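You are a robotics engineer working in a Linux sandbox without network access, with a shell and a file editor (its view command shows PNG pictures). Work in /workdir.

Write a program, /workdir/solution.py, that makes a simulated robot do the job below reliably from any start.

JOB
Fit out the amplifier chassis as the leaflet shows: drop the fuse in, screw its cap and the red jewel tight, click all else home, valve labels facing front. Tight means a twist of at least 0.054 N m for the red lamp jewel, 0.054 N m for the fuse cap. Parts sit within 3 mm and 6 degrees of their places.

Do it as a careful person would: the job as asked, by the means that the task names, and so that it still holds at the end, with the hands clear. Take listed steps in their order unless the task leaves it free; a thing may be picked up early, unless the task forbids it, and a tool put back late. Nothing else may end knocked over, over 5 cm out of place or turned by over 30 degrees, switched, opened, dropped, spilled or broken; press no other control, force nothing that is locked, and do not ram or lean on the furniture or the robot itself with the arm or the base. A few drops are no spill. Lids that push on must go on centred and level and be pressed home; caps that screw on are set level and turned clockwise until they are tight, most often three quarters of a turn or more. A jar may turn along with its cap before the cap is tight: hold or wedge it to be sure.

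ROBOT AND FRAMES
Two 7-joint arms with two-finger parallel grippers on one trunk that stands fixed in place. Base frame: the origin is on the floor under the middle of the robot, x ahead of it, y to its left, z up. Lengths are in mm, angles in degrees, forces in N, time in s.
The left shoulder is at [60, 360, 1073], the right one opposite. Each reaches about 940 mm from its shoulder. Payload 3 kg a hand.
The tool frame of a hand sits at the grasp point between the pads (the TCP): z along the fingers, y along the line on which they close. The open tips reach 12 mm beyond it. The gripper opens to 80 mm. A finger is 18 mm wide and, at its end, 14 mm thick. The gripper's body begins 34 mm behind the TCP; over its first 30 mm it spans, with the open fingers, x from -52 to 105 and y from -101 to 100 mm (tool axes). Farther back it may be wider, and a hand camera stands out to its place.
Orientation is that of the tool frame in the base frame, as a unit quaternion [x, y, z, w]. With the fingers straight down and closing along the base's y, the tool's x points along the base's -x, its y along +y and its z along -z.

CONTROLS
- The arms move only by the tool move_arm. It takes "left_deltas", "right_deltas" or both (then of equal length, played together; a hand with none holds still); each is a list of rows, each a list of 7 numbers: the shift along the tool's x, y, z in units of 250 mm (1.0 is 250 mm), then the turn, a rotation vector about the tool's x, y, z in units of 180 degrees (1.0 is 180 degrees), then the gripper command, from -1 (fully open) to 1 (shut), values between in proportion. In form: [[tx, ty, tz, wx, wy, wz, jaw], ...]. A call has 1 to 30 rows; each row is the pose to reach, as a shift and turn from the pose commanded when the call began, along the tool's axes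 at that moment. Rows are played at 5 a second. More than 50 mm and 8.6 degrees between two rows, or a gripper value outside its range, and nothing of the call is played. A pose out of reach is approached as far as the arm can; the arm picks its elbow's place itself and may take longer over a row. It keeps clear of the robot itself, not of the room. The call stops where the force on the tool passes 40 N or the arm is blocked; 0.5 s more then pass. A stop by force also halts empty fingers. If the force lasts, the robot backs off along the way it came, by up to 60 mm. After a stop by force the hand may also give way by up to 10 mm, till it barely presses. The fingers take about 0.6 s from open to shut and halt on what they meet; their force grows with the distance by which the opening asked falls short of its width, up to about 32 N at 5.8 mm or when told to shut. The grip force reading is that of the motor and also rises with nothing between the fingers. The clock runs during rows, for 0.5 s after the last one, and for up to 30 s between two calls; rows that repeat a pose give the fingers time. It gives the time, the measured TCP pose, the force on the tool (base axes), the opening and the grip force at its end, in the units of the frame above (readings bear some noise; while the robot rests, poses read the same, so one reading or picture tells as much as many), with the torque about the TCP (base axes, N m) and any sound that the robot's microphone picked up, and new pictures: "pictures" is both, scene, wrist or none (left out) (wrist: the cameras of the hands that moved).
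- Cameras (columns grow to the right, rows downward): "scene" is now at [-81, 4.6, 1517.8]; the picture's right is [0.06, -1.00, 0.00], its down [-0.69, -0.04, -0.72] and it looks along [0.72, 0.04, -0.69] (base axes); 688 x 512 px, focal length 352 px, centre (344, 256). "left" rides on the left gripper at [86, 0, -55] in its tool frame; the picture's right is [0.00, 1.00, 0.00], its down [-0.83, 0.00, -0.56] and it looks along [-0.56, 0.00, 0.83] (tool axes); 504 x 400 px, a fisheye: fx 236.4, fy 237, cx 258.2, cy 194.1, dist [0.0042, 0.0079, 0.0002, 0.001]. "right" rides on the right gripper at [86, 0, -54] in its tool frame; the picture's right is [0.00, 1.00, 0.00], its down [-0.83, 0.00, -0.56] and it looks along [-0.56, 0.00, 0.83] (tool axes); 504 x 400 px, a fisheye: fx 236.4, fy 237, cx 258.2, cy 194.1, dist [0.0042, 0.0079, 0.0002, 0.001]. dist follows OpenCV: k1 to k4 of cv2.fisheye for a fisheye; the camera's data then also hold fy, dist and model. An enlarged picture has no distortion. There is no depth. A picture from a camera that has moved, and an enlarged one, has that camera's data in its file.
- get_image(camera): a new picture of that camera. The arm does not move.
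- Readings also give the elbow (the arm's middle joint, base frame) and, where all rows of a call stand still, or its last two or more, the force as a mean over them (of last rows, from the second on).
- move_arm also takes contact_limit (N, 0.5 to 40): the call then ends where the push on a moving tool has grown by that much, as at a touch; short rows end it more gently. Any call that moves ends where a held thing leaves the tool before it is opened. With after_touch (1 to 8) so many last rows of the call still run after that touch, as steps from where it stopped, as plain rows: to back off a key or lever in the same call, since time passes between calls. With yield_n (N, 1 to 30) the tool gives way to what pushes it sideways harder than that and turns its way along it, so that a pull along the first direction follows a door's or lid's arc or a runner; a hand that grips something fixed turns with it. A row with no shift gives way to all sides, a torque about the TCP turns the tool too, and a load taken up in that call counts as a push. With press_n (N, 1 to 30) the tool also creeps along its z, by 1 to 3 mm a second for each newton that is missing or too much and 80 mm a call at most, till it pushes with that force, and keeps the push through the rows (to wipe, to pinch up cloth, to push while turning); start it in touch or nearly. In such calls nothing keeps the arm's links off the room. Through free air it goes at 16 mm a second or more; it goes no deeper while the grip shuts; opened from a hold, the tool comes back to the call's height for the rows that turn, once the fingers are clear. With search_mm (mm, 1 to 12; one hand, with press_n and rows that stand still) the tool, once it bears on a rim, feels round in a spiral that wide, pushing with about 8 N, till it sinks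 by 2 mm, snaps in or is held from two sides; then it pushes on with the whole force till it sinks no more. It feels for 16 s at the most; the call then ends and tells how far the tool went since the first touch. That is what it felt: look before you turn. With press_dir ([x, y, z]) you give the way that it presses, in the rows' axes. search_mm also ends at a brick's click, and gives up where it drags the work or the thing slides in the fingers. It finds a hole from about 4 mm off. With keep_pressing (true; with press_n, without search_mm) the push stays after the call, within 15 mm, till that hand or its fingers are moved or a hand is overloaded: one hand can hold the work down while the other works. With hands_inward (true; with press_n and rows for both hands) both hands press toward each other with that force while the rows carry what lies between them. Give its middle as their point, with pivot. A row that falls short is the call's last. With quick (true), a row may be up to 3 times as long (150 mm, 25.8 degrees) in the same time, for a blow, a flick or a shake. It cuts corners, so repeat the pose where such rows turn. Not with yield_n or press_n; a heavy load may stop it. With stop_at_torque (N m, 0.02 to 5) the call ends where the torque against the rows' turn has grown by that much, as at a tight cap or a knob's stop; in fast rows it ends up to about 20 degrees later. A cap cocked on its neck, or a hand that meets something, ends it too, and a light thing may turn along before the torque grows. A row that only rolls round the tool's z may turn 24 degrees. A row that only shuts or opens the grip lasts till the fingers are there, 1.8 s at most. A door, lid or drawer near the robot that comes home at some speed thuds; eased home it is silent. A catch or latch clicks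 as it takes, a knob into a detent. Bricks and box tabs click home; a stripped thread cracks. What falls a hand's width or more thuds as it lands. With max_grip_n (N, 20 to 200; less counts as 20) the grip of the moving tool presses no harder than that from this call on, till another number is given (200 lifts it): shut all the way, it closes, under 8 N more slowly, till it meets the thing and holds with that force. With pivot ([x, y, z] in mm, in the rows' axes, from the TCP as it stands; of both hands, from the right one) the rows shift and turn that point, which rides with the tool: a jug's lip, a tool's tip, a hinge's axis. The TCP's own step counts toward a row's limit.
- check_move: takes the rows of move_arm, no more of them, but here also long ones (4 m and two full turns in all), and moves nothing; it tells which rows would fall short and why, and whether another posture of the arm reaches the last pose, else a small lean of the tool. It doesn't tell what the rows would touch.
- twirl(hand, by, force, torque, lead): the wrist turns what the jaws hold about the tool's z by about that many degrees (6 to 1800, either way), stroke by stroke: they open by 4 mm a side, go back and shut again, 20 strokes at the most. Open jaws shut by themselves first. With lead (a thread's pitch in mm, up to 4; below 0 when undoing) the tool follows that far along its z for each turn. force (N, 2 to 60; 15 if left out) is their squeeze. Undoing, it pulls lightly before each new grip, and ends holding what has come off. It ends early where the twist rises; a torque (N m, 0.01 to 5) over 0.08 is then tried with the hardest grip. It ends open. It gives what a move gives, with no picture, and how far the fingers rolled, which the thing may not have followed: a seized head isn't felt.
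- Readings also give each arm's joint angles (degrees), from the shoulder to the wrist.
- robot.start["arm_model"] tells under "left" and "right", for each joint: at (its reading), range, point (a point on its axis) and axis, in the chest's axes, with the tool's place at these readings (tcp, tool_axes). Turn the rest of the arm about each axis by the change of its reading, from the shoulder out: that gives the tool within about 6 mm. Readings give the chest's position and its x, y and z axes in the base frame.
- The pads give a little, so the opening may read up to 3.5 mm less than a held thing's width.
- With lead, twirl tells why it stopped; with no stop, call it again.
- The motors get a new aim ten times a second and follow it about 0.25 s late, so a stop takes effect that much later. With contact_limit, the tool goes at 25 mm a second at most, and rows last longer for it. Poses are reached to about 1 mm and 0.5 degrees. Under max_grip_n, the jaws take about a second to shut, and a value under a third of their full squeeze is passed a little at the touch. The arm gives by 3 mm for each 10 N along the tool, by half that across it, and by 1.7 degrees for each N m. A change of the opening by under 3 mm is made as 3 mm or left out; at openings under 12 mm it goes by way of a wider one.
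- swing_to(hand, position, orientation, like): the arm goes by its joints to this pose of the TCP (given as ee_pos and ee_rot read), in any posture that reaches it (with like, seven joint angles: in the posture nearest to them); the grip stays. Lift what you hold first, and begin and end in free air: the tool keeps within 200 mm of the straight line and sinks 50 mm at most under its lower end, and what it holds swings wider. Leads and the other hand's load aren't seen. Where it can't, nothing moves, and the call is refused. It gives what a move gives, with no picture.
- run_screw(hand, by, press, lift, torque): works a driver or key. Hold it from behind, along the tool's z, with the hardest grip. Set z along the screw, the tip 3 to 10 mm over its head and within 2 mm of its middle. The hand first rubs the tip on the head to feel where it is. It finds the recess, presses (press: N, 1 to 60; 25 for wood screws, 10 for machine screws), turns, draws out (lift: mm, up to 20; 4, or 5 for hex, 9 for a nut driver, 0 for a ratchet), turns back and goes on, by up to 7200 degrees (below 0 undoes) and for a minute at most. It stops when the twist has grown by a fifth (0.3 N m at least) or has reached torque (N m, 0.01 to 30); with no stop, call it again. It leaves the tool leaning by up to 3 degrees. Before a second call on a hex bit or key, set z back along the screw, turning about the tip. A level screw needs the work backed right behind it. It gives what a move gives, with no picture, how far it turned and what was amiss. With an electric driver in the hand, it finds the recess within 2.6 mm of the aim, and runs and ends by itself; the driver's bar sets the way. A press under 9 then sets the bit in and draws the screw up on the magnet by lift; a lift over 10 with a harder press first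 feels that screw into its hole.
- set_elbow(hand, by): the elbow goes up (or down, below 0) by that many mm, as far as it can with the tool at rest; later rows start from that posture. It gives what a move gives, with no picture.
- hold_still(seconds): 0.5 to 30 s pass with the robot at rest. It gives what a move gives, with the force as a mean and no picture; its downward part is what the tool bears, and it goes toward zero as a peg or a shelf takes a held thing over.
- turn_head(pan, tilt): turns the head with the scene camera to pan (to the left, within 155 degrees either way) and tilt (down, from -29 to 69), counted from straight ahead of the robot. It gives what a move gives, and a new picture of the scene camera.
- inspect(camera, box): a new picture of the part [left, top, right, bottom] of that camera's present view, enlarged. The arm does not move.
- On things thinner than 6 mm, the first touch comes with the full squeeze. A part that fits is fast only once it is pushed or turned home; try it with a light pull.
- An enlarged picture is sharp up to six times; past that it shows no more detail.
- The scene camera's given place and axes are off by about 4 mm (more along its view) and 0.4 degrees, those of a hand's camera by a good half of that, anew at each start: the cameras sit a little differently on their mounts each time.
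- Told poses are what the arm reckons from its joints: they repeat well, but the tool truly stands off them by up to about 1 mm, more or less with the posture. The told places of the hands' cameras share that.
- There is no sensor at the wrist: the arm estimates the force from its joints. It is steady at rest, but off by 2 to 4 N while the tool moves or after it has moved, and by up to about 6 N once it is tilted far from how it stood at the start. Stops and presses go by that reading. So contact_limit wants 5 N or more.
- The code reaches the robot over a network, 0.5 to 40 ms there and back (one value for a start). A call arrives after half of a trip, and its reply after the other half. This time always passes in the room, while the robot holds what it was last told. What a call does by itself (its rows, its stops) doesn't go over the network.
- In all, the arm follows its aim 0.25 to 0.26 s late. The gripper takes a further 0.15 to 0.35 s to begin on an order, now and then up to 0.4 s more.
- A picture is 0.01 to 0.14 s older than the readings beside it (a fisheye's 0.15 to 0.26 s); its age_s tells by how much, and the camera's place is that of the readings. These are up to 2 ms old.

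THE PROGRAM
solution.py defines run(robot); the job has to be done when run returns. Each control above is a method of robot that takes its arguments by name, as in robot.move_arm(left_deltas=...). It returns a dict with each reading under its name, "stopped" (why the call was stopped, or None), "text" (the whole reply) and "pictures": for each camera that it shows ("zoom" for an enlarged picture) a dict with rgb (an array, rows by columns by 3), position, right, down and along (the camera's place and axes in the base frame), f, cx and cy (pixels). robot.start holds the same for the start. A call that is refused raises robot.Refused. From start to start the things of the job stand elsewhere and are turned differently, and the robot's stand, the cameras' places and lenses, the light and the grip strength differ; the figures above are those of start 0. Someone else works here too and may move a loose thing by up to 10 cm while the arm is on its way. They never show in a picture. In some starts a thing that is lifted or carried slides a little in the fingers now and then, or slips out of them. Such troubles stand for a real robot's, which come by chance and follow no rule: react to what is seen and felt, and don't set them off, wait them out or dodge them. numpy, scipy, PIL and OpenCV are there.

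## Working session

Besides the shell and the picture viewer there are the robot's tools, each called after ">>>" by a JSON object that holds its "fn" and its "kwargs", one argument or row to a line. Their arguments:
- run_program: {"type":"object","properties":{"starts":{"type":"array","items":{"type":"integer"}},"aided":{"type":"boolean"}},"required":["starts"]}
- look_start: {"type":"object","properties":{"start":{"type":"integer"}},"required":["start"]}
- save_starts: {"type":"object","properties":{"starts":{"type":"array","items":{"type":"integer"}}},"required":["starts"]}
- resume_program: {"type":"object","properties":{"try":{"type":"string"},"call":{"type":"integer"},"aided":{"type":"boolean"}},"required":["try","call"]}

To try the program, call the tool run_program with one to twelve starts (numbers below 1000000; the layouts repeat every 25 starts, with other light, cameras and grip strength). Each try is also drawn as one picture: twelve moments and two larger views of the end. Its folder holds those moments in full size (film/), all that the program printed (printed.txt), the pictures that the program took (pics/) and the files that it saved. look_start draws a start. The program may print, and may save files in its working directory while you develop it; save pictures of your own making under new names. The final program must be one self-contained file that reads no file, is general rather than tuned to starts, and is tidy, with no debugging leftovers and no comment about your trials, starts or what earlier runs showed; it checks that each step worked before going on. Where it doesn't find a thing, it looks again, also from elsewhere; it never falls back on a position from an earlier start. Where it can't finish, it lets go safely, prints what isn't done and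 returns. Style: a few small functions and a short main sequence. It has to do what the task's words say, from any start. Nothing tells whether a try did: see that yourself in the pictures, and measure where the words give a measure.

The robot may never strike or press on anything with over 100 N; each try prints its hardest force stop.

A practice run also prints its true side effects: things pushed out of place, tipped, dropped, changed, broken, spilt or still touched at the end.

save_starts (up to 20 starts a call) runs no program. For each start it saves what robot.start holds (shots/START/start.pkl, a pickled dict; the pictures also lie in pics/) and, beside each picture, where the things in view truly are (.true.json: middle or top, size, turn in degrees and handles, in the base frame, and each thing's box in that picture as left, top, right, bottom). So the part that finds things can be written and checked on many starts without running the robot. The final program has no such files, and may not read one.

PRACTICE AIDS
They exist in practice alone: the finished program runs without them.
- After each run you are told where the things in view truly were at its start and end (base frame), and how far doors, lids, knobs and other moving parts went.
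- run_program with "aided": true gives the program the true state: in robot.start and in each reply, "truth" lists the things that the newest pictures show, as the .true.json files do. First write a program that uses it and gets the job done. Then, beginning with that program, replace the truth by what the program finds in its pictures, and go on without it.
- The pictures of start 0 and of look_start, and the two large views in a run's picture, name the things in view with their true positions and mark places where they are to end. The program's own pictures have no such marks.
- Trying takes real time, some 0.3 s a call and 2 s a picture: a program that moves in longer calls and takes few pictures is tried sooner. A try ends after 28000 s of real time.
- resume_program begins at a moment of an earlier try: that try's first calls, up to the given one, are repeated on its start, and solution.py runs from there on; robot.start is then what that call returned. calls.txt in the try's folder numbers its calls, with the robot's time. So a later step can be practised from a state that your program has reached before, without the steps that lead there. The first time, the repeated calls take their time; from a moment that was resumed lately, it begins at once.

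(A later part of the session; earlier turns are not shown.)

```bash
cd /workdir; cat src/b_view.py src/c_shapes.py src/c_fit.py
```

```text
# ---------------------------------------------------------------- seeing

class View:
    def __init__(self, picture, place=None, fix=None):
        self.rgb = picture['rgb'].astype(np.float32)
        self.f, self.centre = picture['f'], np.array([picture['cx'], picture['cy']])
        self.dist = picture.get('dist')
        axes = np.array([picture[k] for k in ('right', 'down', 'along')]).T
        self.told = Pose(picture['position'] if place is None else place, Rotation.from_matrix(axes))
        self.pose = self.told * fix if fix else self.told
        self.blurs, self.spreads = {}, {}

    def pixels(self, points, pose=None):
        pose = pose or self.pose
        d = (np.asarray(points) - pose.p) @ pose.R.as_matrix()
        if self.dist is None:
            return self.centre + self.f * d[..., :2] / np.maximum(d[..., 2:], 1e-3)
        r = np.linalg.norm(d[..., :2], axis=-1, keepdims=True) + 1e-9
        return self.centre + self.f * np.arctan2(r, d[..., 2:]) * d[..., :2] / r

    @cached_property
    def edges(self):
        """Edge strength as a vector whose angle is twice that of the edge's normal."""
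        smooth = cv2.GaussianBlur(np.log(self.rgb + 25), (0, 0), 1.1)
        slope = cv2.Sobel(smooth, -1, 1, 0) + 1j * cv2.Sobel(smooth, -1, 0, 1)
        around = cv2.GaussianBlur((abs(slope) ** 2).sum(2), (0, 0), 3)
        strength = (slope ** 2).sum(2) / (around + 0.03) / 3
        return np.float32(np.dstack([strength.real, strength.imag]))

    def blurred(self, sigma):
        sigma = 2 ** (round(np.log2(max(sigma, 0.5)) * 2) / 2)
        if sigma not in self.blurs:
            self.blurs[sigma] = cv2.GaussianBlur(self.edges, (0, 0), sigma) * float(np.hypot(1, sigma / 1.3))
        return self.blurs[sigma]

    def scale(self, point):
        return self.f / np.linalg.norm(point - self.pose.p)

    def paints(self, reach):
        """How much black, red and blue there is within some pixels, from 0 to 1."""
        size = 2 * int(reach) + 1
        if size not in self.spreads:
            red, green, blue = cv2.split(np.log(cv2.GaussianBlur(self.rgb, (0, 0), 0.8) + 10))
            cast = np.clip(np.median(red - green), 0.22, 0.4)
            amounts = np.dstack([(4.7 - red) / 0.3, (red - green) / cast - 1.4, (blue - red) / 0.2]) * [1, 2, 1]
            self.spreads[size] = cv2.dilate(np.clip(amounts, 0, 1), np.ones((size, size)))
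        return self.spreads[size]

    def plan(self, centre, half, scale):
        steps = np.arange(-half, half, 1 / scale)
        corners = np.array([(-1, -1, 0), (1, -1, 0), (1, 1, 0), (-1, 1, 0)]) * 10.0
        warp = cv2.getPerspectiveTransform(np.float32((corners[:, :2] + half) * scale),
                                           np.float32(self.pixels(centre + corners)))
        return cv2.warpPerspective(self.rgb, warp, (len(steps),) * 2, flags=cv2.INTER_LINEAR | cv2.WARP_INVERSE_MAP,
                                   borderMode=cv2.BORDER_REPLICATE)


def sample(image, pixels):
    return cv2.remap(image, np.float32(pixels), None, cv2.INTER_LINEAR)


def spots(value, reach, least, areas, scale):
    size = int(reach * scale) | 1
    rise = cv2.morphologyEx(cv2.GaussianBlur(value, (0, 0), 0.3 * scale), cv2.MORPH_TOPHAT, np.ones((size, size)))
    peak = cv2.dilate(rise, np.ones((size, size)))
    mask = (rise > peak / 2) & (peak > least)
    _, _, stats, centres = cv2.connectedComponentsWithStats(mask.astype(np.uint8))
    w, h, area = (stats[:, 2:] / [scale, scale, scale ** 2]).T
    return centres[(area > areas[0]) & (area < areas[1]) & (np.maximum(w / h, h / w) < 1.5)] / scale


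def find_marks(view, guess, half=330, scale=3):
    plan = view.plan(guess.p, half, scale)
    red, green = plan[..., 0], plan[..., 1]
    origin = guess.p[:2] - half
    seen = [origin + spots((red - green) / (red + green + 20), 12, 0.15, (17, 42), scale),
            origin + spots(np.log(plan.mean(2) + 10), 5, 0.35, (1.5, 9), scale)]
    seen = [s @ [1, 1j] for s in seen]
    model = MARKS[:, :2] @ [1, 1j]

    def match(shift, turn, within):
        pairs = []
        for k, m in enumerate(shift + turn * model):
            near = seen[k >= len(TRIANGLES)]
            if len(near) and abs(near - m).min() < within:
                pairs.append((k, near[abs(near - m).argmin()]))
        return pairs

    facing = np.exp(1j * np.radians(heading(guess.R.apply([1, 0, 0]))))
    tries = [(complex(*guess.p[:2]), facing)]
    for a in seen[0]:
        for b in seen[0]:
            for i in range(len(TRIANGLES)):
                for j in range(i):
                    turn = (a - b) / (model[i] - model[j])
                    if abs(abs(turn) - 1) < 0.04 and abs(np.angle(turn / facing)) < 0.7:
                        turn /= abs(turn)
                        tries.append(((a + b - turn * (model[i] + model[j])) / 2, turn))
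    pairs = max((match(*t, 2.5) for t in tries), key=lambda pairs: sum(4 if k < 6 else 1 for k, _ in pairs))
    for within in (2.0, 1.2, None):
        if sum(4 if k < 6 else 1 for k, _ in pairs) < 12:
            return None
        index, points = map(np.array, zip(*pairs))
        turn = np.exp(1j * np.angle(np.vdot(model[index] - model[index].mean(), points - points.mean())))
        shift = points.mean() - turn * model[index].mean()
        if within:
            pairs = match(shift, turn, within)
    pose = Pose([shift.real, shift.imag, PLATE], spin(np.angle(turn, deg=True)))
    return pose, MARKS[index], view.pixels(np.c_[points.real, points.imag, np.full(len(points), PLATE)])


# ---------------------------------------------------------------- what things look like

PAINTS = 'krb'  # black, red, blue; g is glass, and any other letter a bare surface


@dataclass(eq=False)
class Shape:
    """An edge is (point, direction, the normals of its two sides, whether it shows as a line).
    A patch is (point, normal, index of its paint)."""
    edges: np.ndarray
    patches: np.ndarray

    def __add__(self, other):
        return Shape(np.r_[self.edges, other.edges], np.r_[self.patches, other.patches])


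def rows(*columns):
    """Joins vectors and, last, a number into rows."""
    *vectors, number = columns
    vectors = [v.reshape(-1, 3) for v in np.broadcast_arrays(*vectors)]
    return np.c_[np.hstack(vectors), np.full(len(vectors[0]), number)]


def lathe(paints, *profile, y=0, arc=(0, 360)):
    """A round body from its profile of (radius, height), with a letter for the paint of each stretch."""
    step = 10 if profile[0][0] > 2.5 else 30
    angles = np.arange(*arc, step) + step / 2

    def ring(radius, height, turn=0):
        return spin(angles[:, None] + turn).apply([radius, 0, height])

    profile = np.array(profile, float)
    runs = np.diff(profile, axis=0)
    normals = runs[[0, *range(len(runs)), -1], ::-1] * [1, -1]
    edges, patches = [], [np.empty((0, 7))]
    for k, (corner, below, above) in enumerate(zip(profile, 'g' + paints, paints + 'g')):
        if corner[0]:
            sides = ring(*normals[k]), ring(*normals[k + 1])
            edges.append(rows(ring(*corner) + [0, y, 0], ring(1, 0, 90), *sides, below != above))
    for corner, run, normal, paint in zip(profile, runs, normals[1:], paints):
        count = int(np.hypot(*run) / 2.5) + 1
        for share in (np.arange(count) + 0.5) / count:
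            points = ring(*(corner + share * run)) + [0, y, 0]
            edges.append(rows(points, ring(*run), ring(*normal, -step / 2), ring(*normal, step / 2), False))
            if paint in PAINTS:
                patches.append(rows(points, ring(*normal), PAINTS.index(paint))[::3])
    return Shape(np.vstack(edges), np.vstack(patches))


def strokes(*corners, normal=UP, step=2.5):
    """Lines drawn through corners on a face."""
    edges = [rows(np.linspace(a, b, int(np.linalg.norm(b - a) / step) + 3)[1:-1], b - a, normal, normal, True)
             for a, b in pairwise(np.array(corners, float))]
    return Shape(np.vstack(edges), np.empty((0, 7)))


def frame(near, far, y, z, step=2.5):
    return strokes((far, y, z), (near, y, z), (near, -y, z), (far, -y, z), (far, y, z), step=step)


def label(radius, low, high):
    shape = lathe('m', (radius, low), (radius, high), arc=(130, 230))
    shape.patches = rows(grid((-radius, -radius, 1), (-4, 4, 3), (low + 6, high - 6, 2)), [-1, 0, 0], PAINTS.index('r'))
    for side in spin([[132], [228]]).apply([1, 0, 0]):
        shape += strokes(radius * side + low * UP, radius * side + high * UP, normal=side, step=1)
    return shape


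def sides(shape):
    """A lying body's two ends and two flanks, each as a shape of its own."""
    _, y, z = shape.edges[:, :3].T
    side = np.select([z < z.min() + 0.1, z > z.max() - 0.3, y > 0], [0, 1, 2], 3)
    return [Shape(shape.edges[side == k], shape.patches) for k in range(4)]


def screws(apart, height):
    return lathe('m', (2.3, height), (0, height), y=apart) + lathe('m', (2.3, height), (0, height), y=-apart)


BASES = {SMALL: lathe('g', (10.6, 14), (10.2, 40)) + lathe('mn', (8.4, 39.8), (8.6, 50.7), (0, 55)),
         RECTIFIER: lathe('m', (16.1, 13.5), (16.5, 39)), BLACK: lathe('m', (16.1, 15.2), (16.3, 33.2))}
# A valve's label: its radius, its lower and upper edge, and the bearing at which its first letter begins.
LABELS = {SMALL: (10.5, 21.2, 37.3, 144.3), RECTIFIER: (16.5, 17.6, 33.2, 150), BLACK: (16.5, 16, 31.6, 150)}
BODIES = {
    FUSE: lathe('gmmn', (2.8, 12), (2.8, 25.4), (2.8, 31.3), (2.2, 31.9), (0, 31.9)),
    CAP: lathe('kkm', (10.4, 0.5), (10.3, 22.8), (8.9, 24.3), (0, 24.3)),
    JEWEL: lathe('mnrrr', (11.6, 0.5), (10.8, 14.6), (9.7, 16.7), (8.2, 19.9), (4.7, 23.5), (0, 24.5)),
    KNOB: lathe('mnm', (13.3, 0), (13.1, 16), (9.6, 17.4), (0, 17.4)),
    CAN: lathe('mnm', (14.8, 1), (13.3, 59.6), (5.8, 59.8), (0, 59.8)),
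    CAPACITOR: lathe('bmbbbm', (17.5, 1.5), (17.5, 46), (17.5, 51), (17.5, 60.7), (16.3, 63.3), (13.4, 63.3), (0, 63.3)),
    SMALL: BASES[SMALL],
    RECTIFIER: (BASES[RECTIFIER] + lathe('nm', (14, 48.5), (12.7, 92.5), (0, 92.5))
                + lathe('gggg', (17, 45), (19.2, 63.5), (22, 76.1), (20.8, 85.7), (17.1, 100.3))
                + lathe('mn', (14.5, 112.3), (9.1, 121.6), (0, 124.5))),
    BLACK: (BASES[BLACK] + lathe('g', (15, 39.7), (14.4, 94))
            + lathe('g', (10.3, 50.4), (10.1, 82.7)) + lathe('m', (13.3, 92.6), (0, 92.6))
            + lathe('m', (11.8, 104.4), (0, 109)))}
SHAPES = BODIES | {kind: BODIES[kind] + label(*size[:3]) for kind, size in LABELS.items()}
FALLEN = {kind: sides(BODIES[kind]) for kind in (CAN, CAPACITOR)}
SKIRT = lathe('gm', (15.3, 2), (12.6, 2.5), (12, 15.3)) + lathe('m', (12, 15.3), (11.4, 15.3)) + screws(18.4, 1.4)
OCTAL = lathe('mn', (16.1, 3), (16.1, 15), (4.5, 15)) + lathe('m', (18.3, 2.7), (18.2, 2.7)) + screws(21.9, 1.6)
SEATS = {
    FUSE: lathe('mn', (6.6, 12), (6.3, 21.6), (4.8, 21.6)) + lathe('gm', (10.5, 0), (10.5, 11.8), (10.4, 11.8)),
    JEWEL: (lathe('m', (11.3, 1.5), (11.2, 1.5)) + lathe('mn', (7, 2.2), (7.1, 8.6), (4.5, 9.2))
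            + lathe('gm', (4.4, 9.2), (3, 15.7), (0, 16))),
    KNOB: lathe('ggm', (2.9, 2), (2.9, 12), (2, 13), (0, 13)),
    SMALL: SKIRT, CAN: SKIRT, RECTIFIER: OCTAL, BLACK: OCTAL,
    CAPACITOR: lathe('mn', (20.5, 0.4), (19.9, 14.4), (19.2, 14.4)) + screws(23.9, 1)}
SEATS[CAP] = SEATS[FUSE] + lathe('mn', (2.8, 31), (2.2, 31.5), (0, 31.5))
BLOCK = frame(-12, 12, 12, 12) + lathe('m', (3.7, 12), (3.6, 12))
TRAY = frame(-111.5, 111.5, 94, 0, 6) + frame(-117.5, 117.5, 100, 0, 6)
CHASSIS = frame(-105, 105, 210, 0, 6) + frame(-98, -45, 200, 0, 6)


def facing(normals, points, eye):
    """The cosine at which faces are seen."""
    sight = eye - points
    return (normals * sight).sum(1) / np.linalg.norm(normals, axis=1) / np.linalg.norm(sight, axis=1)


def outline(view, shape, pose):
    """The edges of a posed shape that show in a view: their points, and their normals in the picture."""
    points, directions, one, other = np.split(shape.edges[:, :12], 4, axis=1)
    eye = pose.inv().at(view.pose.p)
    one, other = facing(one, points, eye), facing(other, points, eye)
    shown = (one * other < 0) | (shape.edges[:, 12] > 0) & (np.maximum(one, other) > 0.1)
    points, directions = points[shown], directions[shown]
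    run = (view.pixels(pose.at(points + directions / 100)) - view.pixels(pose.at(points))) @ [1j, -1]
    return pose.at(points), run / abs(run)


def agreement(view, shape, pose, nudges, blur):
    """How well a shape's edges and paints agree with the picture after each of some nudges of its pose.
    Of a list of shapes, the one that agrees least counts."""
    if isinstance(shape, list):
        return np.min([agreement(view, side, pose, nudges, blur) for side in shape], 0)

    def pixels(points):
        return view.pixels(points + nudges[:, None, :3] + np.cross(np.radians(nudges[:, None, 3:]), points - pose.p))

    points, normals = outline(view, shape, pose)
    edges = sample(view.blurred(blur * view.scale(pose.p)), pixels(points))
    scores = (edges * np.c_[(normals ** 2).real, (normals ** 2).imag]).sum(2).mean(1)
    points, normals, paints = np.split(shape.patches, [3, 6], axis=1)
    shown = facing(normals, points, pose.inv().at(view.pose.p)) > 0.15
    if not shown.any():
        return scores * (0.7 if len(shown) else 1)
    amounts = sample(view.paints(2.5 * view.scale(pose.p)), pixels(pose.at(points[shown])))
    return scores * np.clip(0.4 + (amounts * (paints[shown] == [0, 1, 2])).sum(2).mean(1), 0, 1)


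def refine(view, shape, pose, freedoms, first=1.6):
    """Fits a pose along some freedoms (rows of a nudge) in ever finer steps, and gives its score."""
    steps = grid(*[(-2, 2, 5)] * len(freedoms)) @ freedoms
    for size in first * 0.5 ** np.arange(np.log2(first / 0.1)):
        scores = agreement(view, shape, pose, steps * size, size / 2)
        best = steps[scores.argmax()] * size
        pose = Pose(pose.p + best[:3], nudge(best).R * pose.R)
    return scores.max(), pose


def search(view, shape, pose, tiles=(0, 0), step=2.5):
    """Slides a shape over its level, so many tiles to each side. Gives each tile's (score, pose), best first."""
    tile = np.c_[grid(*[(-7.5 * step, 7.5 * step, 16)] * 2), np.zeros((256, 4))]
    found = []
    for shift in grid(*[(-n, n, 2 * n + 1) for n in (*tiles, 0)]) * 16 * step:
        scores = agreement(view, shape, pose + shift, tile, step / 2)
        found.append((scores.max(), pose + shift + tile[scores.argmax(), :3]))
    return sorted(found, key=score_of, reverse=True)


def score_of(found):
    return found[0]


def level(turn_rate=0):
    """The freedoms of a thing that rests on a level: x, y and, at so many degrees a step, a turn."""
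    return np.diag([1, 1, 0, 0, 0, turn_rate])[[0, 1, 5] if turn_rate else [0, 1]]


def refine_lying(view, shape, kind, pose):
    """Fits a lying part, with its top at either end."""
    middle, fits = Part(kind, pose).middle, []
    for turn in (0, 180):
        guess = laid(kind, middle, heading(pose.axis) + turn)
        swivel = np.r_[np.cross(np.radians(1.5) * UP, guess.p - middle), 0, 0, 1.5]
        fits.append(refine(view, shape, guess, [*level(), swivel]))
    return max(fits, key=score_of)


def read_label(view, kind, pose):
    """Turns a valve's pose so that it agrees with where the red print on its label begins."""
    radius, low, high, first = LABELS[kind]
    pose, turns = refine(view, BASES[kind], pose, level(), 0.4)[1], np.arange(-24, 24, 0.25)
    band = spin(first + turns[:, None]).apply([radius, 0, 0]) + np.linspace(low + 5, high - 5, 9)[:, None, None] * UP
    red, green, _ = np.log(sample(view.rgb, view.pixels(pose.at(band))) + 10).mean(0).T
    rise = np.convolve(red - green, np.sign(np.arange(16, -17, -1)) / 16, 'valid')
    return pose * Pose(R=spin(turns[16 + rise.argmax()])) if rise.max() > 0.25 else pose
```

```bash
cd /workdir; cat src/d_hand.py src/e_find.py
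```

```text
# ---------------------------------------------------------------- one arm

class Hand:
    def __init__(self, robot, side):
        self.robot, self.side = robot, side
        self.lens = View(robot.get_image(camera=side)['pictures'][side])
        self.reply = robot.hold_still(seconds=0.5)
        self.mount = self.pose.inv() * self.lens.told
        self.fix = Pose()
        self.opening = 80.0
        self.load = None  # the held part, posed in the tool's frame
        self.origin = None  # where it was picked up
        self.snapped = False

    def read(self, name):
        return np.array(self.reply[f'{self.side}_{name}'], float)

    @property
    def pose(self):
        return Pose(self.read('ee_pos'), Rotation.from_quat(self.read('ee_rot')))

    def play(self, steps, **options):
        """Plays one call, and tells whether it stopped early at a touch that was asked for."""
        rows = [[*(s.p / 250), *(s.R.as_rotvec() / np.pi), 1 - self.opening / 40] for s in steps]
        self.reply = self.robot.move_arm(**{f'{self.side}_deltas': np.array(rows).tolist()}, **options)
        self.snapped |= 'snap' in self.reply['text']
        stopped = self.reply['stopped']
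        if stopped and (not options or 'left the tool' in stopped):
            raise Trouble(stopped)
        return bool(stopped)

    def move(self, goal, pace=40, rest=0, **options):
        """Goes straight to a pose, by at most pace in a row."""
        for _ in range(8):
            way = self.pose.inv() * goal
            length = np.linalg.norm(way.p)
            count = int(max(length / pace, np.degrees(way.R.magnitude()) / 8)) + 1
            shares = [k / count for k in range(1, min(count, 26) + 1) if length * k / count < 245]
            last = len(shares) == count
            touched = self.play([way.share(s) for s in shares + [1] * (rest * last)], **options)
            if touched or last:
                return touched
        raise Trouble(f'the {self.side} hand does not get to its goal')

    def settle(self, goal, pace=40):
        for _ in range(3):
            self.move(goal, pace, rest=2)
            miss = self.pose.inv() * goal
            if np.linalg.norm(miss.p) < 0.5 and miss.R.magnitude() < 0.006:
                return
        if np.linalg.norm(miss.p) > 3:
            raise Trouble(f'the {self.side} hand falls short of its goal')

    def lower(self, goal):
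        """Goes gently to a pose, where nothing should be in the way."""
        if self.move(goal, 5, contact_limit=10):
            raise Trouble(f'something is in the way of the {self.side} hand')
        self.settle(goal)

    def press(self, force, **options):
        """Pushes straight down."""
        self.play([Pose()] * 10, press_n=force, press_dir=list(self.pose.R.inv().apply(-UP)), **options)

    def grip(self, opening):
        self.opening = float(np.clip(opening, 0, 80))
        self.play([Pose()] * 3)
        return self.read('opening')

    def outline(self):
        if not self.load:
            return gripper_points(self.opening)
        return np.r_[gripper_points(self.read('opening')), self.load.pose.at(hull(self.load.kind))]

    def travel(self, goal, solids):
        """Goes to a pose by way of the lowest line that clears the solids."""
        rolls, rest = np.array([self.roll(self.pose), self.roll(goal)]), REST[self.side]
        if np.ptp(rolls) > 165:
            self.travel(Pose(rest, attitude(self.bearing(rest) + MID_TWIST[self.side] + rolls.mean())), solids)
        outline = self.outline()
        for height in np.arange(BENCH, BENCH + 400, 12):
            start, end = self.pose.raised(height), goal.raised(height)
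            way = start.inv() * end
            shares = np.linspace(0, 1, int(np.linalg.norm(way.p) / 15 + way.R.magnitude() * 8) + 2)
            if all(clearance((start * way.share(s)).at(outline), solids) > 14 for s in shares):
                break
        if start.p[2] > self.pose.p[2] + 1:
            self.move(start)
        if end.p[2] > goal.p[2] + 1:
            self.move(end)
        self.settle(goal)

    def look(self, point, width):
        """An enlarged picture of what lies round a point."""
        camera = self.pose * self.mount
        half = np.clip(self.lens.f * width / 2 / np.linalg.norm(point - camera.p), 42, 150)
        u, v = np.clip(self.lens.pixels(point, camera), half, np.array(self.lens.rgb.shape[1::-1]) - half)
        reply = self.robot.inspect(camera=self.side, box=[int(c) for c in (u - half, v - half, u + half, v + half)])
        return View(reply['pictures']['zoom'], camera.p, self.fix)

    def bearing(self, point):
        return heading(point - SHOULDER[self.side])

    def roll(self, pose):
        """How far the wrist is turned from the middle of its range."""
        x, y, _, _ = pose.R.as_quat()
        twist = 2 * heading([y, -x]) - self.bearing(pose.at(0, 0, -207))
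        return (twist - MID_TWIST[self.side] + 180) % 360 - 180

    def reaches(self, pose):
        """Whether the wrist is within the arm's length there."""
        arm = pose.at(0, 0, -207) - SHOULDER[self.side]
        return np.hypot(arm @ pose.axis, np.linalg.norm(np.cross(arm, pose.axis)) - 88) < 706

    def least_lean(self, point, twist):
        poses = {lean: Pose(point, attitude(twist, lean, self.bearing(point))) for lean in range(50)}
        return next((lean for lean, pose in poses.items() if self.reaches(pose) and self.reaches(pose + 35 * UP)), 50)

    def reaching(self, point, twist):
        """The most upright pose with its grasp point there."""
        return Pose(point, attitude(twist, self.least_lean(point, twist), self.bearing(point)))


# ---------------------------------------------------------------- the bench and what is known of it

class Head:
    def __init__(self, robot):
        self.robot, self.whole = robot, None
        self.error = np.zeros(3)  # of the camera's told place

    def view(self, picture):
        return View(picture, picture['position'] - self.error)

    def turn(self, pan):
        self.whole = self.view(self.robot.turn_head(pan=pan, tilt=38)['pictures']['scene'])

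    def look(self, point, length, width, height):
        """An enlarged picture of a box that reaches so far to each side of a point."""
        corners = self.whole.pixels(point + grid((-length, length, 2), (-width, width, 2), (0, height, 2)))
        box = np.clip([corners.min(0), corners.max(0)], 0, self.whole.rgb.shape[1::-1]).astype(int)
        return self.view(self.robot.inspect(camera='scene', box=box.ravel().tolist())['pictures']['zoom'])


class Bench:
    def __init__(self, robot):
        self.robot, self.head = robot, Head(robot)
        self.hands = self.left, self.right = Hand(robot, 'left'), Hand(robot, 'right')
        self.chassis = self.home = self.tray = None
        self.loose, self.fitted, self.done = [], [], []

    def seat(self, kind, place, height=None):
        return self.chassis * Pose([*place, kind.home if height is None else height])

    def floor(self, kind, point):
        """The height of what a loose part rests on there."""
        for base, size, height in ((self.chassis, (105, 210), PLATE), (self.tray, (114, 97), FELT)):
            if base and (abs(base.inv().at(point)[:2]) < size).all():
                return height
        return RACK if kind.valve else BENCH

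    def solids(self, but=None):
        solids = [(0, 0, 9999, 9999, 0, BENCH, 0)]
        for base, table in ((self.chassis, SOLIDS), (self.tray, TRAY_SOLIDS)):
            solids += [(*base.at(x, y, 0)[:2], *size, base.p[2] + top, base.yaw) for x, y, *size, top in table if base]
        parts = self.loose + [Part(kind, self.seat(kind, place)) for kind, place in self.fitted]
        return np.array(solids + [part.solid for part in parts if part is not but])

    def missing(self):
        """The kinds of the parts that are neither fitted nor found, once for each."""
        have = Counter(kind for kind, _ in self.fitted) + Counter(part.kind for part in self.loose)
        return Counter(kind for kind, _ in STEPS) - have

    def park(self, *hands):
        for hand in hands:
            rest = Pose(REST[hand.side], attitude(0))
            if np.linalg.norm(hand.pose.p - rest.p) > 20:
                hand.travel(rest, self.solids())

    def go(self, hand, pose, but=None):
        self.park(self.right if hand is self.left else self.left)
        hand.travel(pose, self.solids(but))


# ---------------------------------------------------------------- finding things with the head's camera

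def find_frame(view, shape, point, tiles, turns):
    """The best (score, pose) of a flat outline, so many tiles of 80 mm round a point."""
    hits = [hit for turn in turns for hit in search(view, shape, Pose(point, spin(turn)), tiles, 5)]
    best = sorted(hits, key=score_of, reverse=True)[:6]
    return max((refine(view, shape, pose, level(0.5), 3.2) for _, pose in best), key=score_of)


def find_chassis(bench):
    bench.park(*bench.hands)
    for pan in (10, -5, 25):
        bench.head.turn(pan)
        guess = find_frame(bench.head.whole, CHASSIS, [830, 180, PLATE], (3, 3), (-4, 0, 4))[1].p
        score, pose = find_frame(bench.head.look(guess, 180, 260, 0), CHASSIS, guess, (1, 1), (-4, 0, 4))
        note('scene chassis', score, pose.p, pose.yaw, guess)
        if score > 0.38:
            return pose
    raise Trouble('the chassis is not to be seen')


def find_tray(bench):
    guess = np.r_[bench.home.at(-90, -340, 0)[:2], TRAY_RIM]
    score, pose = find_frame(bench.head.look(guess, 240, 230, 0), TRAY, guess, (1, 1), (-10, 0, 10))
    note('tray', score, pose.p, pose.yaw)
    return pose if score > 0.25 else None


def standing(view, centre, kind):
    """The likeliest poses of an upright part round a point, with scores from 1 up for what counts as seen."""
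    shape = SHAPES[kind] + BLOCK if kind is FUSE else SHAPES[kind]
    hits = [pose for score, pose in search(view, shape, Pose(centre), (2, 3))[:6] if score > kind.least / 2]
    fits = [refine(view, shape, pose, level(kind.valve * 50 / kind.radius)) for pose in hits]
    return [(score / kind.least, pose) for score, pose in fits]


def fallen(view, centre, kind):
    """The same for a part that lies on its side."""
    if kind not in FALLEN:
        return []
    poses = [laid(kind, centre + kind.radius * UP, turn) for turn in range(0, 180, 10)]
    hits = sorted((hit for pose in poses for hit in search(view, FALLEN[kind], pose, (2, 3))), key=score_of)
    fits = [refine_lying(view, FALLEN[kind], kind, pose) for _, pose in hits[-4:]]
    return [(score / 0.17, pose) for score, pose in fits]


def sightings(bench, views, finder):
    """Where the missing parts may be, as (score, part, the camera's place)."""
    for (centre, view), kind in product(views, bench.missing()):
        for score, pose in finder(view, centre, kind):
            part, eye = Part(kind, pose), view.pose.p
            rise = bench.floor(kind, part.middle) + part.lying * kind.radius - pose.p[2]
            if abs(rise) < 10:
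                yield score, Part(kind, pose + (eye - part.middle) * rise / (eye - part.middle)[2]), eye


def adopt(bench, seen, least):
    """Adds sighted parts to the loose ones, the clearest first, unless something known is in or before their place."""
    for score, part, eye in sorted(seen, key=score_of, reverse=True):
        if score > least and part.kind in bench.missing():
            ray = part.top + np.arange(0, 200, 4)[:, None] * (eye - part.top) / np.linalg.norm(eye - part.top)
            if clearance(np.r_[[part.middle], ray], bench.solids()) > -3:
                bench.loose.append(part)
                note('   found', part.kind.name, score, part.pose.p, part.pose.yaw, part.lying, error(part))


def look_down(bench, centre):
    """A picture of a stretch of the bench from the nearer hand."""
    hand = bench.left if centre[1] > bench.home.p[1] - 200 else bench.right
    bench.go(hand, hand.reaching(centre + [-60, 0, 270], hand.bearing(centre)))
    view = hand.look(centre, 420)
    keep(view, 'cell', centre3=centre, size=(0,))
    return view


def survey(bench):
    """Finds the chassis, the tray and every part that is not fitted yet, with the head and then with the hands."""
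    def from_head(centre):
        return bench.head.look(centre, 125, 165, 110)

    chassis = find_chassis(bench)
    if np.linalg.norm(chassis.p - bench.chassis.p) > 8:
        bench.chassis = chassis
    bench.tray, bench.loose, seen = find_tray(bench) or bench.tray, [], []
    front = bench.home.at(grid((-230, -30, 2), (-420, 420, 4), (FELT - PLATE, 0, 1)))
    rest = np.r_[bench.home.at(grid((170, 170, 1), (-420, 420, 2), (FELT - PLATE, 0, 1))),
                 bench.chassis.at(grid((0, 0, 1), (-100, 100, 2), (0, 0, 1)))]
    for centres, look in ((front, from_head), (rest, from_head), (front, partial(look_down, bench))):
        views = [(centre, look(centre)) for centre in centres if bench.missing()]
        for finder in (standing, fallen):
            seen += sightings(bench, views, finder)
            adopt(bench, seen, 1.25)
    adopt(bench, seen, 1)
    note('survey', len(bench.loose), [k.name for k in bench.missing()])


# ---------------------------------------------------------------- measuring with a hand's camera

def look_at(hand, part):
    return hand.look(part.middle, 70 + 0.6 * part.kind.height)


def locate(bench, hand, part):
    """Takes the exact pose of a loose part."""
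    kind, view = part.kind, look_at(hand, part)
    keep(view, 'pick', hand, part)
    shape = SHAPES[kind]
    guesses = part.pose, search(view, shape, part.pose)[0][1]
    score, pose = max((refine_lying(view, shape, kind, guess) if part.lying else refine(view, shape, guess, level())
                       for guess in guesses), key=score_of)
    if kind.valve:
        pose = read_label(view, kind, pose)
    note('located', kind.name, score, pose.p - part.pose.p, pose.yaw - part.pose.yaw, error(Part(kind, pose)))
    if score < kind.least:
        raise Trouble(f'the {kind.name} is not where it was')
    part.pose = pose


def inspect_load(hand):
    """Sees how the held part sits in the fingers: it may be off centre, have slid along its axis or have tipped."""
    kind, pose = hand.load.kind, hand.pose * hand.load.pose
    view, shape = look_at(hand, Part(kind, pose)), SHAPES[kind]
    keep(view, 'held', hand, Part(kind, pose))
    across = hand.pose.R.apply([0, 1, 0])
    x, y, z = np.c_[[np.cross(across, pose.axis), across, pose.axis], np.zeros((3, 3))]
    slides = np.arange(-24, 25)[:, None] * z
    slid = pose + slides[agreement(view, shape, pose, slides, 1).argmax(), :3]
    best = max(refine(view, shape, pose, [x, y], 0.8), refine(view, shape, slid, [z, y], 0.8), key=score_of)
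    tipped = refine(view, shape, best[1], [x, z, np.roll(y, 3) * 57 / kind.height - x / 2])
    score, seen = tipped if tipped[0] > 1.4 * best[0] else best
    if kind.valve:
        seen = read_label(view, kind, seen)
    note('held', 'SLID' * bool(np.linalg.norm(seen.p - pose.p) > 2.5), score, tipped[0], seen.p - pose.p, error(Part(kind, seen)))
    if score > 0.7 * kind.least:
        hand.load.pose = hand.pose.inv() * seen


def locate_seat(bench, hand, kind, place):
    """The pose of a part in its seat, as this hand's camera sees the seat."""
    foot = bench.seat(kind, place, 0)
    view = hand.look(foot.p + 10 * UP, 90)
    keep(view, 'seat', hand, Part(kind, foot))
    score, seen = refine(view, SEATS[kind], foot, level())
    note('seat', score, seen.p - foot.p)
    if score < 0.19:
        raise Trouble(f'the seat of the {kind.name} is not where it was')
    return seen + kind.home * UP


def standing_proud(hand, kind, seat):
    """By how much a part stands higher than it should in its seat."""
    view = look_at(hand, Part(kind, seat))
    keep(view, 'done', hand, Part(kind, seat))
    shape, (x, y, z) = BODIES[kind], np.eye(6)[:3]
    rises = np.arange(-2, 16)[:, None] * z
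    guess = seat + rises[agreement(view, shape, seat, rises, 1).argmax(), :3]
    across = np.r_[hand.pose.R.apply([0, 1, 0]), 0, 0, 0]
    score, seen = refine(view, shape, guess, [z, across], 0.8)
    note('proud', kind.name, score, seen.p - seat.p, error(Part(kind, seen)))
    return seen.p[2] - seat.p[2] if score > 0.6 * kind.least else np.inf
```

```bash
cd /workdir; wc -c src/f_job.py; head -c 28000 src/f_job.py
```

```text
17157 src/f_job.py


# ---------------------------------------------------------------- moving the chassis

def sight_chassis(bench, hand):
    """Takes the chassis' pose from its printed marks."""
    for twist in (-60, 0, -90):
        bench.go(hand, hand.reaching(bench.chassis.at(-120, 60, 130), twist))
        found = find_marks(hand.look(bench.chassis.at(-40, 70, 0), 220), bench.chassis)
        if found:
            bench.chassis = found[0]
            return
    bench.chassis = find_chassis(bench)


def pull(bench, place, stroke):
    """Takes a post on the chassis between the fingers and draws it toward the robot."""
    hand, post = bench.left, bench.chassis.at(*place, 16)
    grasp = hand.reaching(post, -90)
    if place == TONE and grasp.axis[2] < -0.95:
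        grasp += 30 * np.hypot(*grasp.axis[:2]) * UP
    else:
        grasp = hand.reaching(post, hand.bearing(post))
    hand.opening = 40
    bench.go(hand, grasp + 35 * UP)
    with suppress(Trouble):
        hand.lower(grasp)
        hand.grip(0)
        hand.move(hand.pose + [-stroke - 3, np.clip(bench.home.p[1] - bench.chassis.p[1], -6, 6), 0], 2.5, rest=2)
        note('pulled', place, stroke, hand.read('wrist_force'))
        hand.move(hand.pose + hand.read('wrist_force') * 0.2)
    hand.grip(40)
    hand.move(hand.pose + 40 * UP)


def draw_closer(bench):
    """Walks the chassis within reach, pulling at the tone shaft and the fuse holder by turns."""
    goal = max(735, bench.home.p[0] - 190)
    for _ in range(20):
        way, yaw = bench.chassis.p[0] - goal, bench.chassis.yaw
        note('chassis', bench.chassis.p, yaw)
        if way < 8 and abs(yaw) < 3.5:
            return
        if yaw > 2:
            pull(bench, HOLDER, min((yaw + np.clip(way / 25, -1, 1.5)) * 9, 45))
        else:
            pull(bench, TONE, np.clip(way, 12, min((4.5 - yaw) * 9, 45)))
        sight_chassis(bench, bench.left)


def push(bench, end, stroke):
    """Pushes one end of the chassis' front with the pad of a half open finger, whose spring takes up the jerks."""
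    hand, way = bench.left, np.array([stroke + 10, 0, stroke / 4 + 3])
    for lean in range(26, 42, 2):
        touch = bench.chassis * Pose([-105, end, -19], attitude(-90, lean, 0)) * Pose([0, 31, -12])
        if hand.reaches(touch + way):
            break
    hand.opening = 62
    bench.go(hand, touch + [-10, 0, 0])
    hand.move(touch + [-1, 0, 0], 3, contact_limit=10)
    stopped = hand.move(touch + way, 1.5, rest=2, contact_limit=38)
    note('pushed', end, stroke, lean, stopped, hand.read('wrist_force'), hand.pose.p - touch.p)
    hand.move(hand.pose + [-18, 0, -3], 1.5, contact_limit=38)
    hand.move(hand.pose + [-10, 0, 50], 15)


def push_back(bench):
    """Walks the chassis back to where it stood, pushing at the two ends of its front by turns."""
    for _ in range(40):
        sight_chassis(bench, bench.left)
        note('back', bench.chassis.p - bench.home.p, bench.chassis.yaw)
        lag, end = max(((bench.home.at(0, y, 0) - bench.chassis.at(0, y, 0))[0], y) for y in (197, -197))
        if lag < 12:
            return
        push(bench, end, min(lag, 26))
    raise Trouble('the chassis does not slide back')


def calibrate(bench, hand):
    """Finds how the camera sits on the hand from the marks, seen at three turns of the wrist."""
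    above = bench.chassis.at(-40, 70, 170)
    while not hand.reaches(Pose(above + [15, 0, 0], attitude(0))):
        above += spin(hand.bearing(above)).apply([-10, 0, 0])
    sights = []
    for twist in (-70, 0, 70):
        bench.go(hand, Pose(above, attitude(hand.bearing(above) + twist)))
        view = hand.look(bench.chassis.at(-25, 60, 0), 250)
        found = find_marks(view, bench.chassis)
        if found and np.linalg.norm(found[0].p - bench.chassis.p) < 25:
            sights.append((view, *found[1:]))

    def placed(x):
        return bench.chassis * Pose([x[6], x[7], 0], spin(x[8]))

    def misfit(x):
        errors = [(view.pixels(placed(x).at(marks), view.told * nudge(x)) - pixels).ravel() / view.f * 1500
                  for view, marks, pixels in sights]
        return np.concatenate(errors + [x[:3] / 2, x[3:6] / 0.25])

    best = least_squares(misfit, np.zeros(9), loss='soft_l1').x
    hand.fix, bench.chassis = nudge(best), placed(best)
    note('calibrated', hand.side, len(sights), best, bench.chassis.p, bench.chassis.yaw)


# ---------------------------------------------------------------- choosing a grasp

LEANS = (0, 8, 16, 24, 32, 40)
TWISTS = range(-80, 81, 16)


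def grasp_pose(kind, pose, lean, twist):
    """The tool's pose on an upright part."""
    rise = kind.height - kind.depth + (lean / 12 if kind.height < 30 else 0)
    return pose * Pose(rise * UP, attitude(twist, lean))


def grasp_costs(hand, kind, pose, solids):
    """How awkward each lean and twist is for a part in this pose."""
    points = gripper_points(kind.width + 14)
    solids = solids[(np.hypot(*(solids[:, :2] - pose.p[:2]).T) > 5) | (solids[:, 2] > 50)]
    costs = np.full((len(LEANS), len(TWISTS)), np.inf)
    for i, j in np.ndindex(costs.shape):
        tool = grasp_pose(kind, pose, LEANS[i], TWISTS[j])
        turn = abs(TWISTS[j] + pose.yaw - hand.bearing(tool.p))
        if turn < 105 and hand.reaches(tool) and hand.reaches(tool + 70 * UP):
            gap = clearance(tool.at(points), solids)
            if gap > 1:
                costs[i, j] = LEANS[i] + abs(TWISTS[j]) / 10 + 2 * max(7 - gap, 0)
    return costs


def plan(bench, part, start, goal):
    """The easiest way to carry a part to a pose with one hand: (cost, hand, lean, first twist, last twist)."""
    plans = []
    for hand in bench.hands:
        first, last = (grasp_costs(hand, part.kind, pose, bench.solids(part)) for pose in (start, goal))
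        costs = first[:, :, None] + last[:, None, :]
        if part.kind.valve:
            costs += np.where(np.eye(len(TWISTS)), 20 * (np.array(TWISTS) > 16), np.inf)
        i, j, k = np.unravel_index(costs.argmin(), costs.shape)
        plans.append((costs[i, j, k], hand, LEANS[i], TWISTS[j], TWISTS[k]))
    return min(plans, key=score_of)


def span(kind, hold):
    """The width of a part between the pads, for a pose of the tool in the part's frame."""
    return kind.height if abs(hold.R.apply([0, 1, 0])[2]) > 0.7 else kind.width


def room(bench, part, pose, hold):
    """The gap, up to 15 mm, round the right hand with a part in this pose. It is negative where the hand can't get."""
    hand, tool, solids = bench.right, pose * hold, bench.solids(part)
    points, body = tool.at(gripper_points(span(part.kind, hold) + 14)), pose.at(hull(part.kind))
    floor = body[:, 2].min() + 1
    if not hand.reaches(tool) or abs(hand.roll(tool)) > 150 or points[:, 2].min() < floor:
        return -1
    return min(clearance(np.r_[points, body], solids[solids[:, 5] > floor]), 15)


def plan_raising(bench, part):
    """A hold on a lying part and a pose on the tray to bring it to: upright, or else lying handier for that."""
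    kind, gap = part.kind, partial(room, bench, part)
    spots = bench.tray.at(grid((-70, 50, 7), (-60, 60, 7), (FELT - TRAY_RIM, 0, 1)))
    hold = raising = Pose([-3, 0, kind.height - 14], LYING.inv() * attitude(180, 22))
    if gap(part.pose, raising) > 2:
        goals = [(15, Pose(spot, spin(turn))) for spot in spots for turn in (90, 105)]
    else:
        tools = [Pose(part.middle, attitude(heading(part.pose.axis) + turn, lean, bench.right.bearing(part.middle)))
                 * Pose([0, 0, -8 if turn % 180 else -4]) for lean in range(0, 49, 6) for turn in (0, 180, 90, 270)]
        hold = max((part.pose.inv() * tool for tool in tools), key=lambda hold: min(gap(part.pose, hold), 4))
        poses = [laid(kind, spot + kind.radius * UP, turn) for spot in spots for turn in range(0, 360, 20)]
        goals = [(gap(pose, raising), pose) for pose in poses]
    best, goal = max(((min(later, gap(pose, hold)), pose) for later, pose in goals if later > 0), key=score_of)
    note('raising', best, gap(part.pose, hold), part.pose * hold, goal * hold)
    if min(best, gap(part.pose, hold)) < 2:
        raise Trouble(f'there is no room to stand the {kind.name} up')
    return hold, goal


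# ---------------------------------------------------------------- handling the parts

def take(bench, hand, part, hold):
    """Comes down on a part, grips it and lifts it off."""
    kind, grasp = part.kind, part.pose * hold
    hand.move(grasp + (kind.depth + 22) * UP, rest=1)
    hand.lower(grasp)
    width = hand.grip(0)
    note('grip', kind.name, hand.side, width, hand.read('wrist_force'))
    if abs(width - span(kind, hold)) > 3:
        raise Trouble(f'the fingers missed the {kind.name}')
    hand.load, hand.origin = Part(kind, hand.pose.inv() * part.pose), part.pose
    bench.loose.remove(part)
    hand.move(hand.pose + 25 * UP, 8)


def pick(bench, part, hand, lean, twist):
    hold = grasp_pose(part.kind, Pose(), lean, twist)
    hand.opening = part.kind.width + 14
    bench.go(hand, part.pose * hold + (part.kind.depth + 50) * UP)
    locate(bench, hand, part)
    take(bench, hand, part, hold)


def let_go(hand):
    kind, width, hand.load = hand.load.kind, span(hand.load.kind, hand.load.pose.inv()), None
    hand.grip(width + 14)
    hand.move(hand.pose + (kind.depth + 45) * UP, 20, rest=2)


def set_down(bench, hand, goal):
    bench.go(hand, goal * hand.load.pose.inv() + 35 * UP)
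    inspect_load(hand)
    tool = goal * hand.load.pose.inv()
    hand.settle(tool + 25 * UP)
    hand.move(tool + -3 * UP, 3, contact_limit=6)
    bench.loose.append(Part(hand.load.kind, goal))
    let_go(hand)
    return bench.loose[-1]


def stand_up(bench, part):
    """Sets a lying part upright on the tray, if need be by way of a handier place."""
    hand = bench.right
    for _ in range(3):
        bearing = hand.bearing(part.middle)
        twist = (heading(part.pose.axis) - bearing + 90) % 180 - 90 + bearing
        hand.opening = 80
        bench.go(hand, hand.reaching(part.middle + spin(twist).apply([-35, 0, 130]), twist))
        locate(bench, hand, part)
        hold, goal = plan_raising(bench, part)
        hand.opening = span(part.kind, hold) + 14
        bench.go(hand, part.pose * hold + 60 * UP)
        take(bench, hand, part, hold)
        part = set_down(bench, hand, goal)
        if not part.lying:
            return part
    raise Trouble(f'the {part.kind.name} does not come upright')


def fetch(bench, kind, seat):
    """Picks up a part for a seat, changing hands on the plate if need be. Gives the hand and the part's turn."""
    parts = [part for part in bench.loose if part.kind is kind]
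    if not parts:
        raise Trouble(f'no {kind.name} is to be seen')
    part = min(parts, key=lambda part: (part.lying, np.linalg.norm(part.top - seat.p)))
    if part.lying:
        part = stand_up(bench, part)
    stage = bench.seat(kind, STAGE, 0)
    direct, onto, onward = (plan(bench, part, *way) for way in ((part.pose, seat), (part.pose, stage), (stage, seat)))
    if onto[0] + onward[0] + 55 < direct[0] and not kind.valve and kind is not FUSE:
        cost, hand, lean, first, last = onto
        note('plan stage', kind.name, cost, hand.side, lean, first, last)
        pick(bench, part, hand, lean, first)
        part = set_down(bench, hand, stage * Pose(R=spin(last - first)))
        part.pose, direct = stage, onward
    cost, hand, lean, first, last = direct
    note('plan', kind.name, cost, hand.side, lean, first, last)
    if cost == np.inf:
        raise Trouble(f'the {kind.name} is out of reach')
    pick(bench, part, hand, lean, first)
    return hand, last - first


def insert(bench, hand, place, turn):
    """Brings the held part into its seat, and gives the pose that it is to have there."""
    kind, turned = hand.load.kind, Pose(R=spin(turn))
    rim = kind.entry - kind.home
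    stop, inside = {'drop': (8, 14), 'screw': (2, 5), 'click': (0, min(rim, 14) - 3)}[kind.fit]
    for _ in range(3):
        bench.go(hand, bench.seat(kind, place) * turned * hand.load.pose.inv() + (rim + 35) * UP)
        inspect_load(hand)
        seat = locate_seat(bench, hand, kind, place)
        tool = seat * turned * hand.load.pose.inv()
        hand.lower(tool + (rim + 6) * UP)
        hand.snapped = False
        hand.move(tool + stop * UP, 3, contact_limit=6)
        note('touch', kind.name, hand.pose.p - tool.p, hand.read('wrist_force'))
        if hand.pose.p[2] - tool.p[2] > inside:
            hand.press(28 if kind.fit == 'click' else 5, search_mm=4)
        if kind.fit == 'click' and not hand.snapped and hand.pose.p[2] - tool.p[2] < inside:
            hand.press(30)
        note('in', kind.name, hand.snapped, hand.pose.p - tool.p, hand.read('wrist_force'), hand.read('opening'))
        if hand.snapped or hand.pose.p[2] - tool.p[2] < inside:
            return seat
    raise Trouble(f'the {kind.name} does not find its seat')


def thumb(bench, hand, kind, seat):
    """Presses on the top of a part with shut fingers."""
    tip = hand.reaching(Part(kind, seat).top + 12 * UP, 0)
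    hand.opening = 0
    bench.go(hand, tip + 30 * UP)
    hand.move(tip + -4 * UP, 2, contact_limit=34)
    note('THUMB', kind.name, hand.snapped, hand.pose.p - tip.p, hand.read('wrist_force'))
    hand.opening = kind.width + 14
    hand.move(tip + 45 * UP, 20, rest=2)


def screw(bench, hand, kind, seat):
    """Turns a part down its thread in short strokes, and tells whether it got tight."""
    grasp = grasp_pose(kind, seat + 3 * UP, 0, 50)
    if not hand.reaches(grasp + 30 * UP):
        hand = bench.left
    hand.opening = kind.width + 14
    bench.go(hand, grasp + 30 * UP)
    hand.lower(grasp)
    for stroke in range(16):
        hand.settle(grasp + -min(stroke * 100 / 360, 3) * UP, 8)
        hand.reply = bench.robot.twirl(hand=hand.side, by=100, force=15, torque=0.1, lead=1)
        if tight := 'torque asked for' in hand.reply['text']:
            break
    note('twirl', stroke, hand.pose.p - grasp.p, hand.pose.yaw)
    hand.move(hand.pose + 45 * UP, 20, rest=2)
    return tight


def secure(bench, hand, kind, seat):
    """Screws or presses a part that sits in its seat till it is fast, and tells whether it is."""
    fast = hand.snapped or kind.fit == 'drop'
    for attempt in range(4):
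        proud = standing_proud(hand, kind, seat)
        if proud == np.inf and not fast:
            bench.fitted.pop()
            raise Trouble(f'the {kind.name} has left its seat')
        if fast and (hand.snapped or proud < 2.5) or attempt == 3:
            return fast
        if kind.fit == 'screw':
            fast = screw(bench, hand, kind, seat)
        else:
            thumb(bench, hand, kind, seat)
            fast = hand.snapped or kind.fit == 'drop'


def fit(bench, kind, place):
    hand, turn = fetch(bench, kind, bench.seat(kind, place))
    seat = insert(bench, hand, place, turn)
    bench.fitted.append((kind, place))
    let_go(hand)
    if secure(bench, hand, kind, seat):
        bench.done.append((kind, place))


def free_hands(bench):
    """Puts back what a hand still holds, and lifts the hands away from the work."""
    for hand in bench.hands:
        hand.reply = bench.robot.hold_still(seconds=1)
        if hand.load and hand.read('opening') > hand.load.kind.width - 4:
            with suppress(Trouble):
                set_down(bench, hand, hand.origin)
        hand.load = None
        if hand.pose.p[2] < PLATE + 200:
            with suppress(Trouble):
                hand.grip(max(hand.read('opening') + 10, hand.opening))
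                hand.move(hand.pose + 60 * UP, 15)
    bench.park(*bench.hands)


# ---------------------------------------------------------------- the job

def prepare(bench):
    bench.home = bench.chassis = find_chassis(bench)
    sight_chassis(bench, bench.left)
    bench.home = bench.chassis
    draw_closer(bench)
    for hand in bench.hands:
        calibrate(bench, hand)
    bench.head.error = find_chassis(bench).p - bench.chassis.p
    survey(bench)


def attempt(bench, action, *arguments, tries=3):
    """Does a step. After trouble, it looks the bench over anew and tries again."""
    for _ in range(tries):
        try:
            return action(bench, *arguments)
        except (Trouble, bench.robot.Refused) as trouble:
            print(f'Trouble: {trouble}')
            note('TROUBLE', trouble, bench.left.pose.p, bench.right.pose.p)
            with suppress(Trouble, bench.robot.Refused):
                free_hands(bench)
                survey(bench)


def assemble(bench):
    for k, step in enumerate(STEPS):
        beneath = [earlier for earlier in STEPS[:k] if earlier[1] == step[1]]
        if step not in bench.fitted and all(earlier in bench.done for earlier in beneath):
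            attempt(bench, fit, *step)


def run(robot):
    bench = Bench(robot)
    attempt(bench, prepare)
    if bench.home:
        assemble(bench)
        assemble(bench)
        attempt(bench, push_back)
    attempt(bench, free_hands)
    for kind, place in STEPS:
        if (kind, place) not in bench.done:
            print(f'Not done: the {kind.name} at {place}')
```

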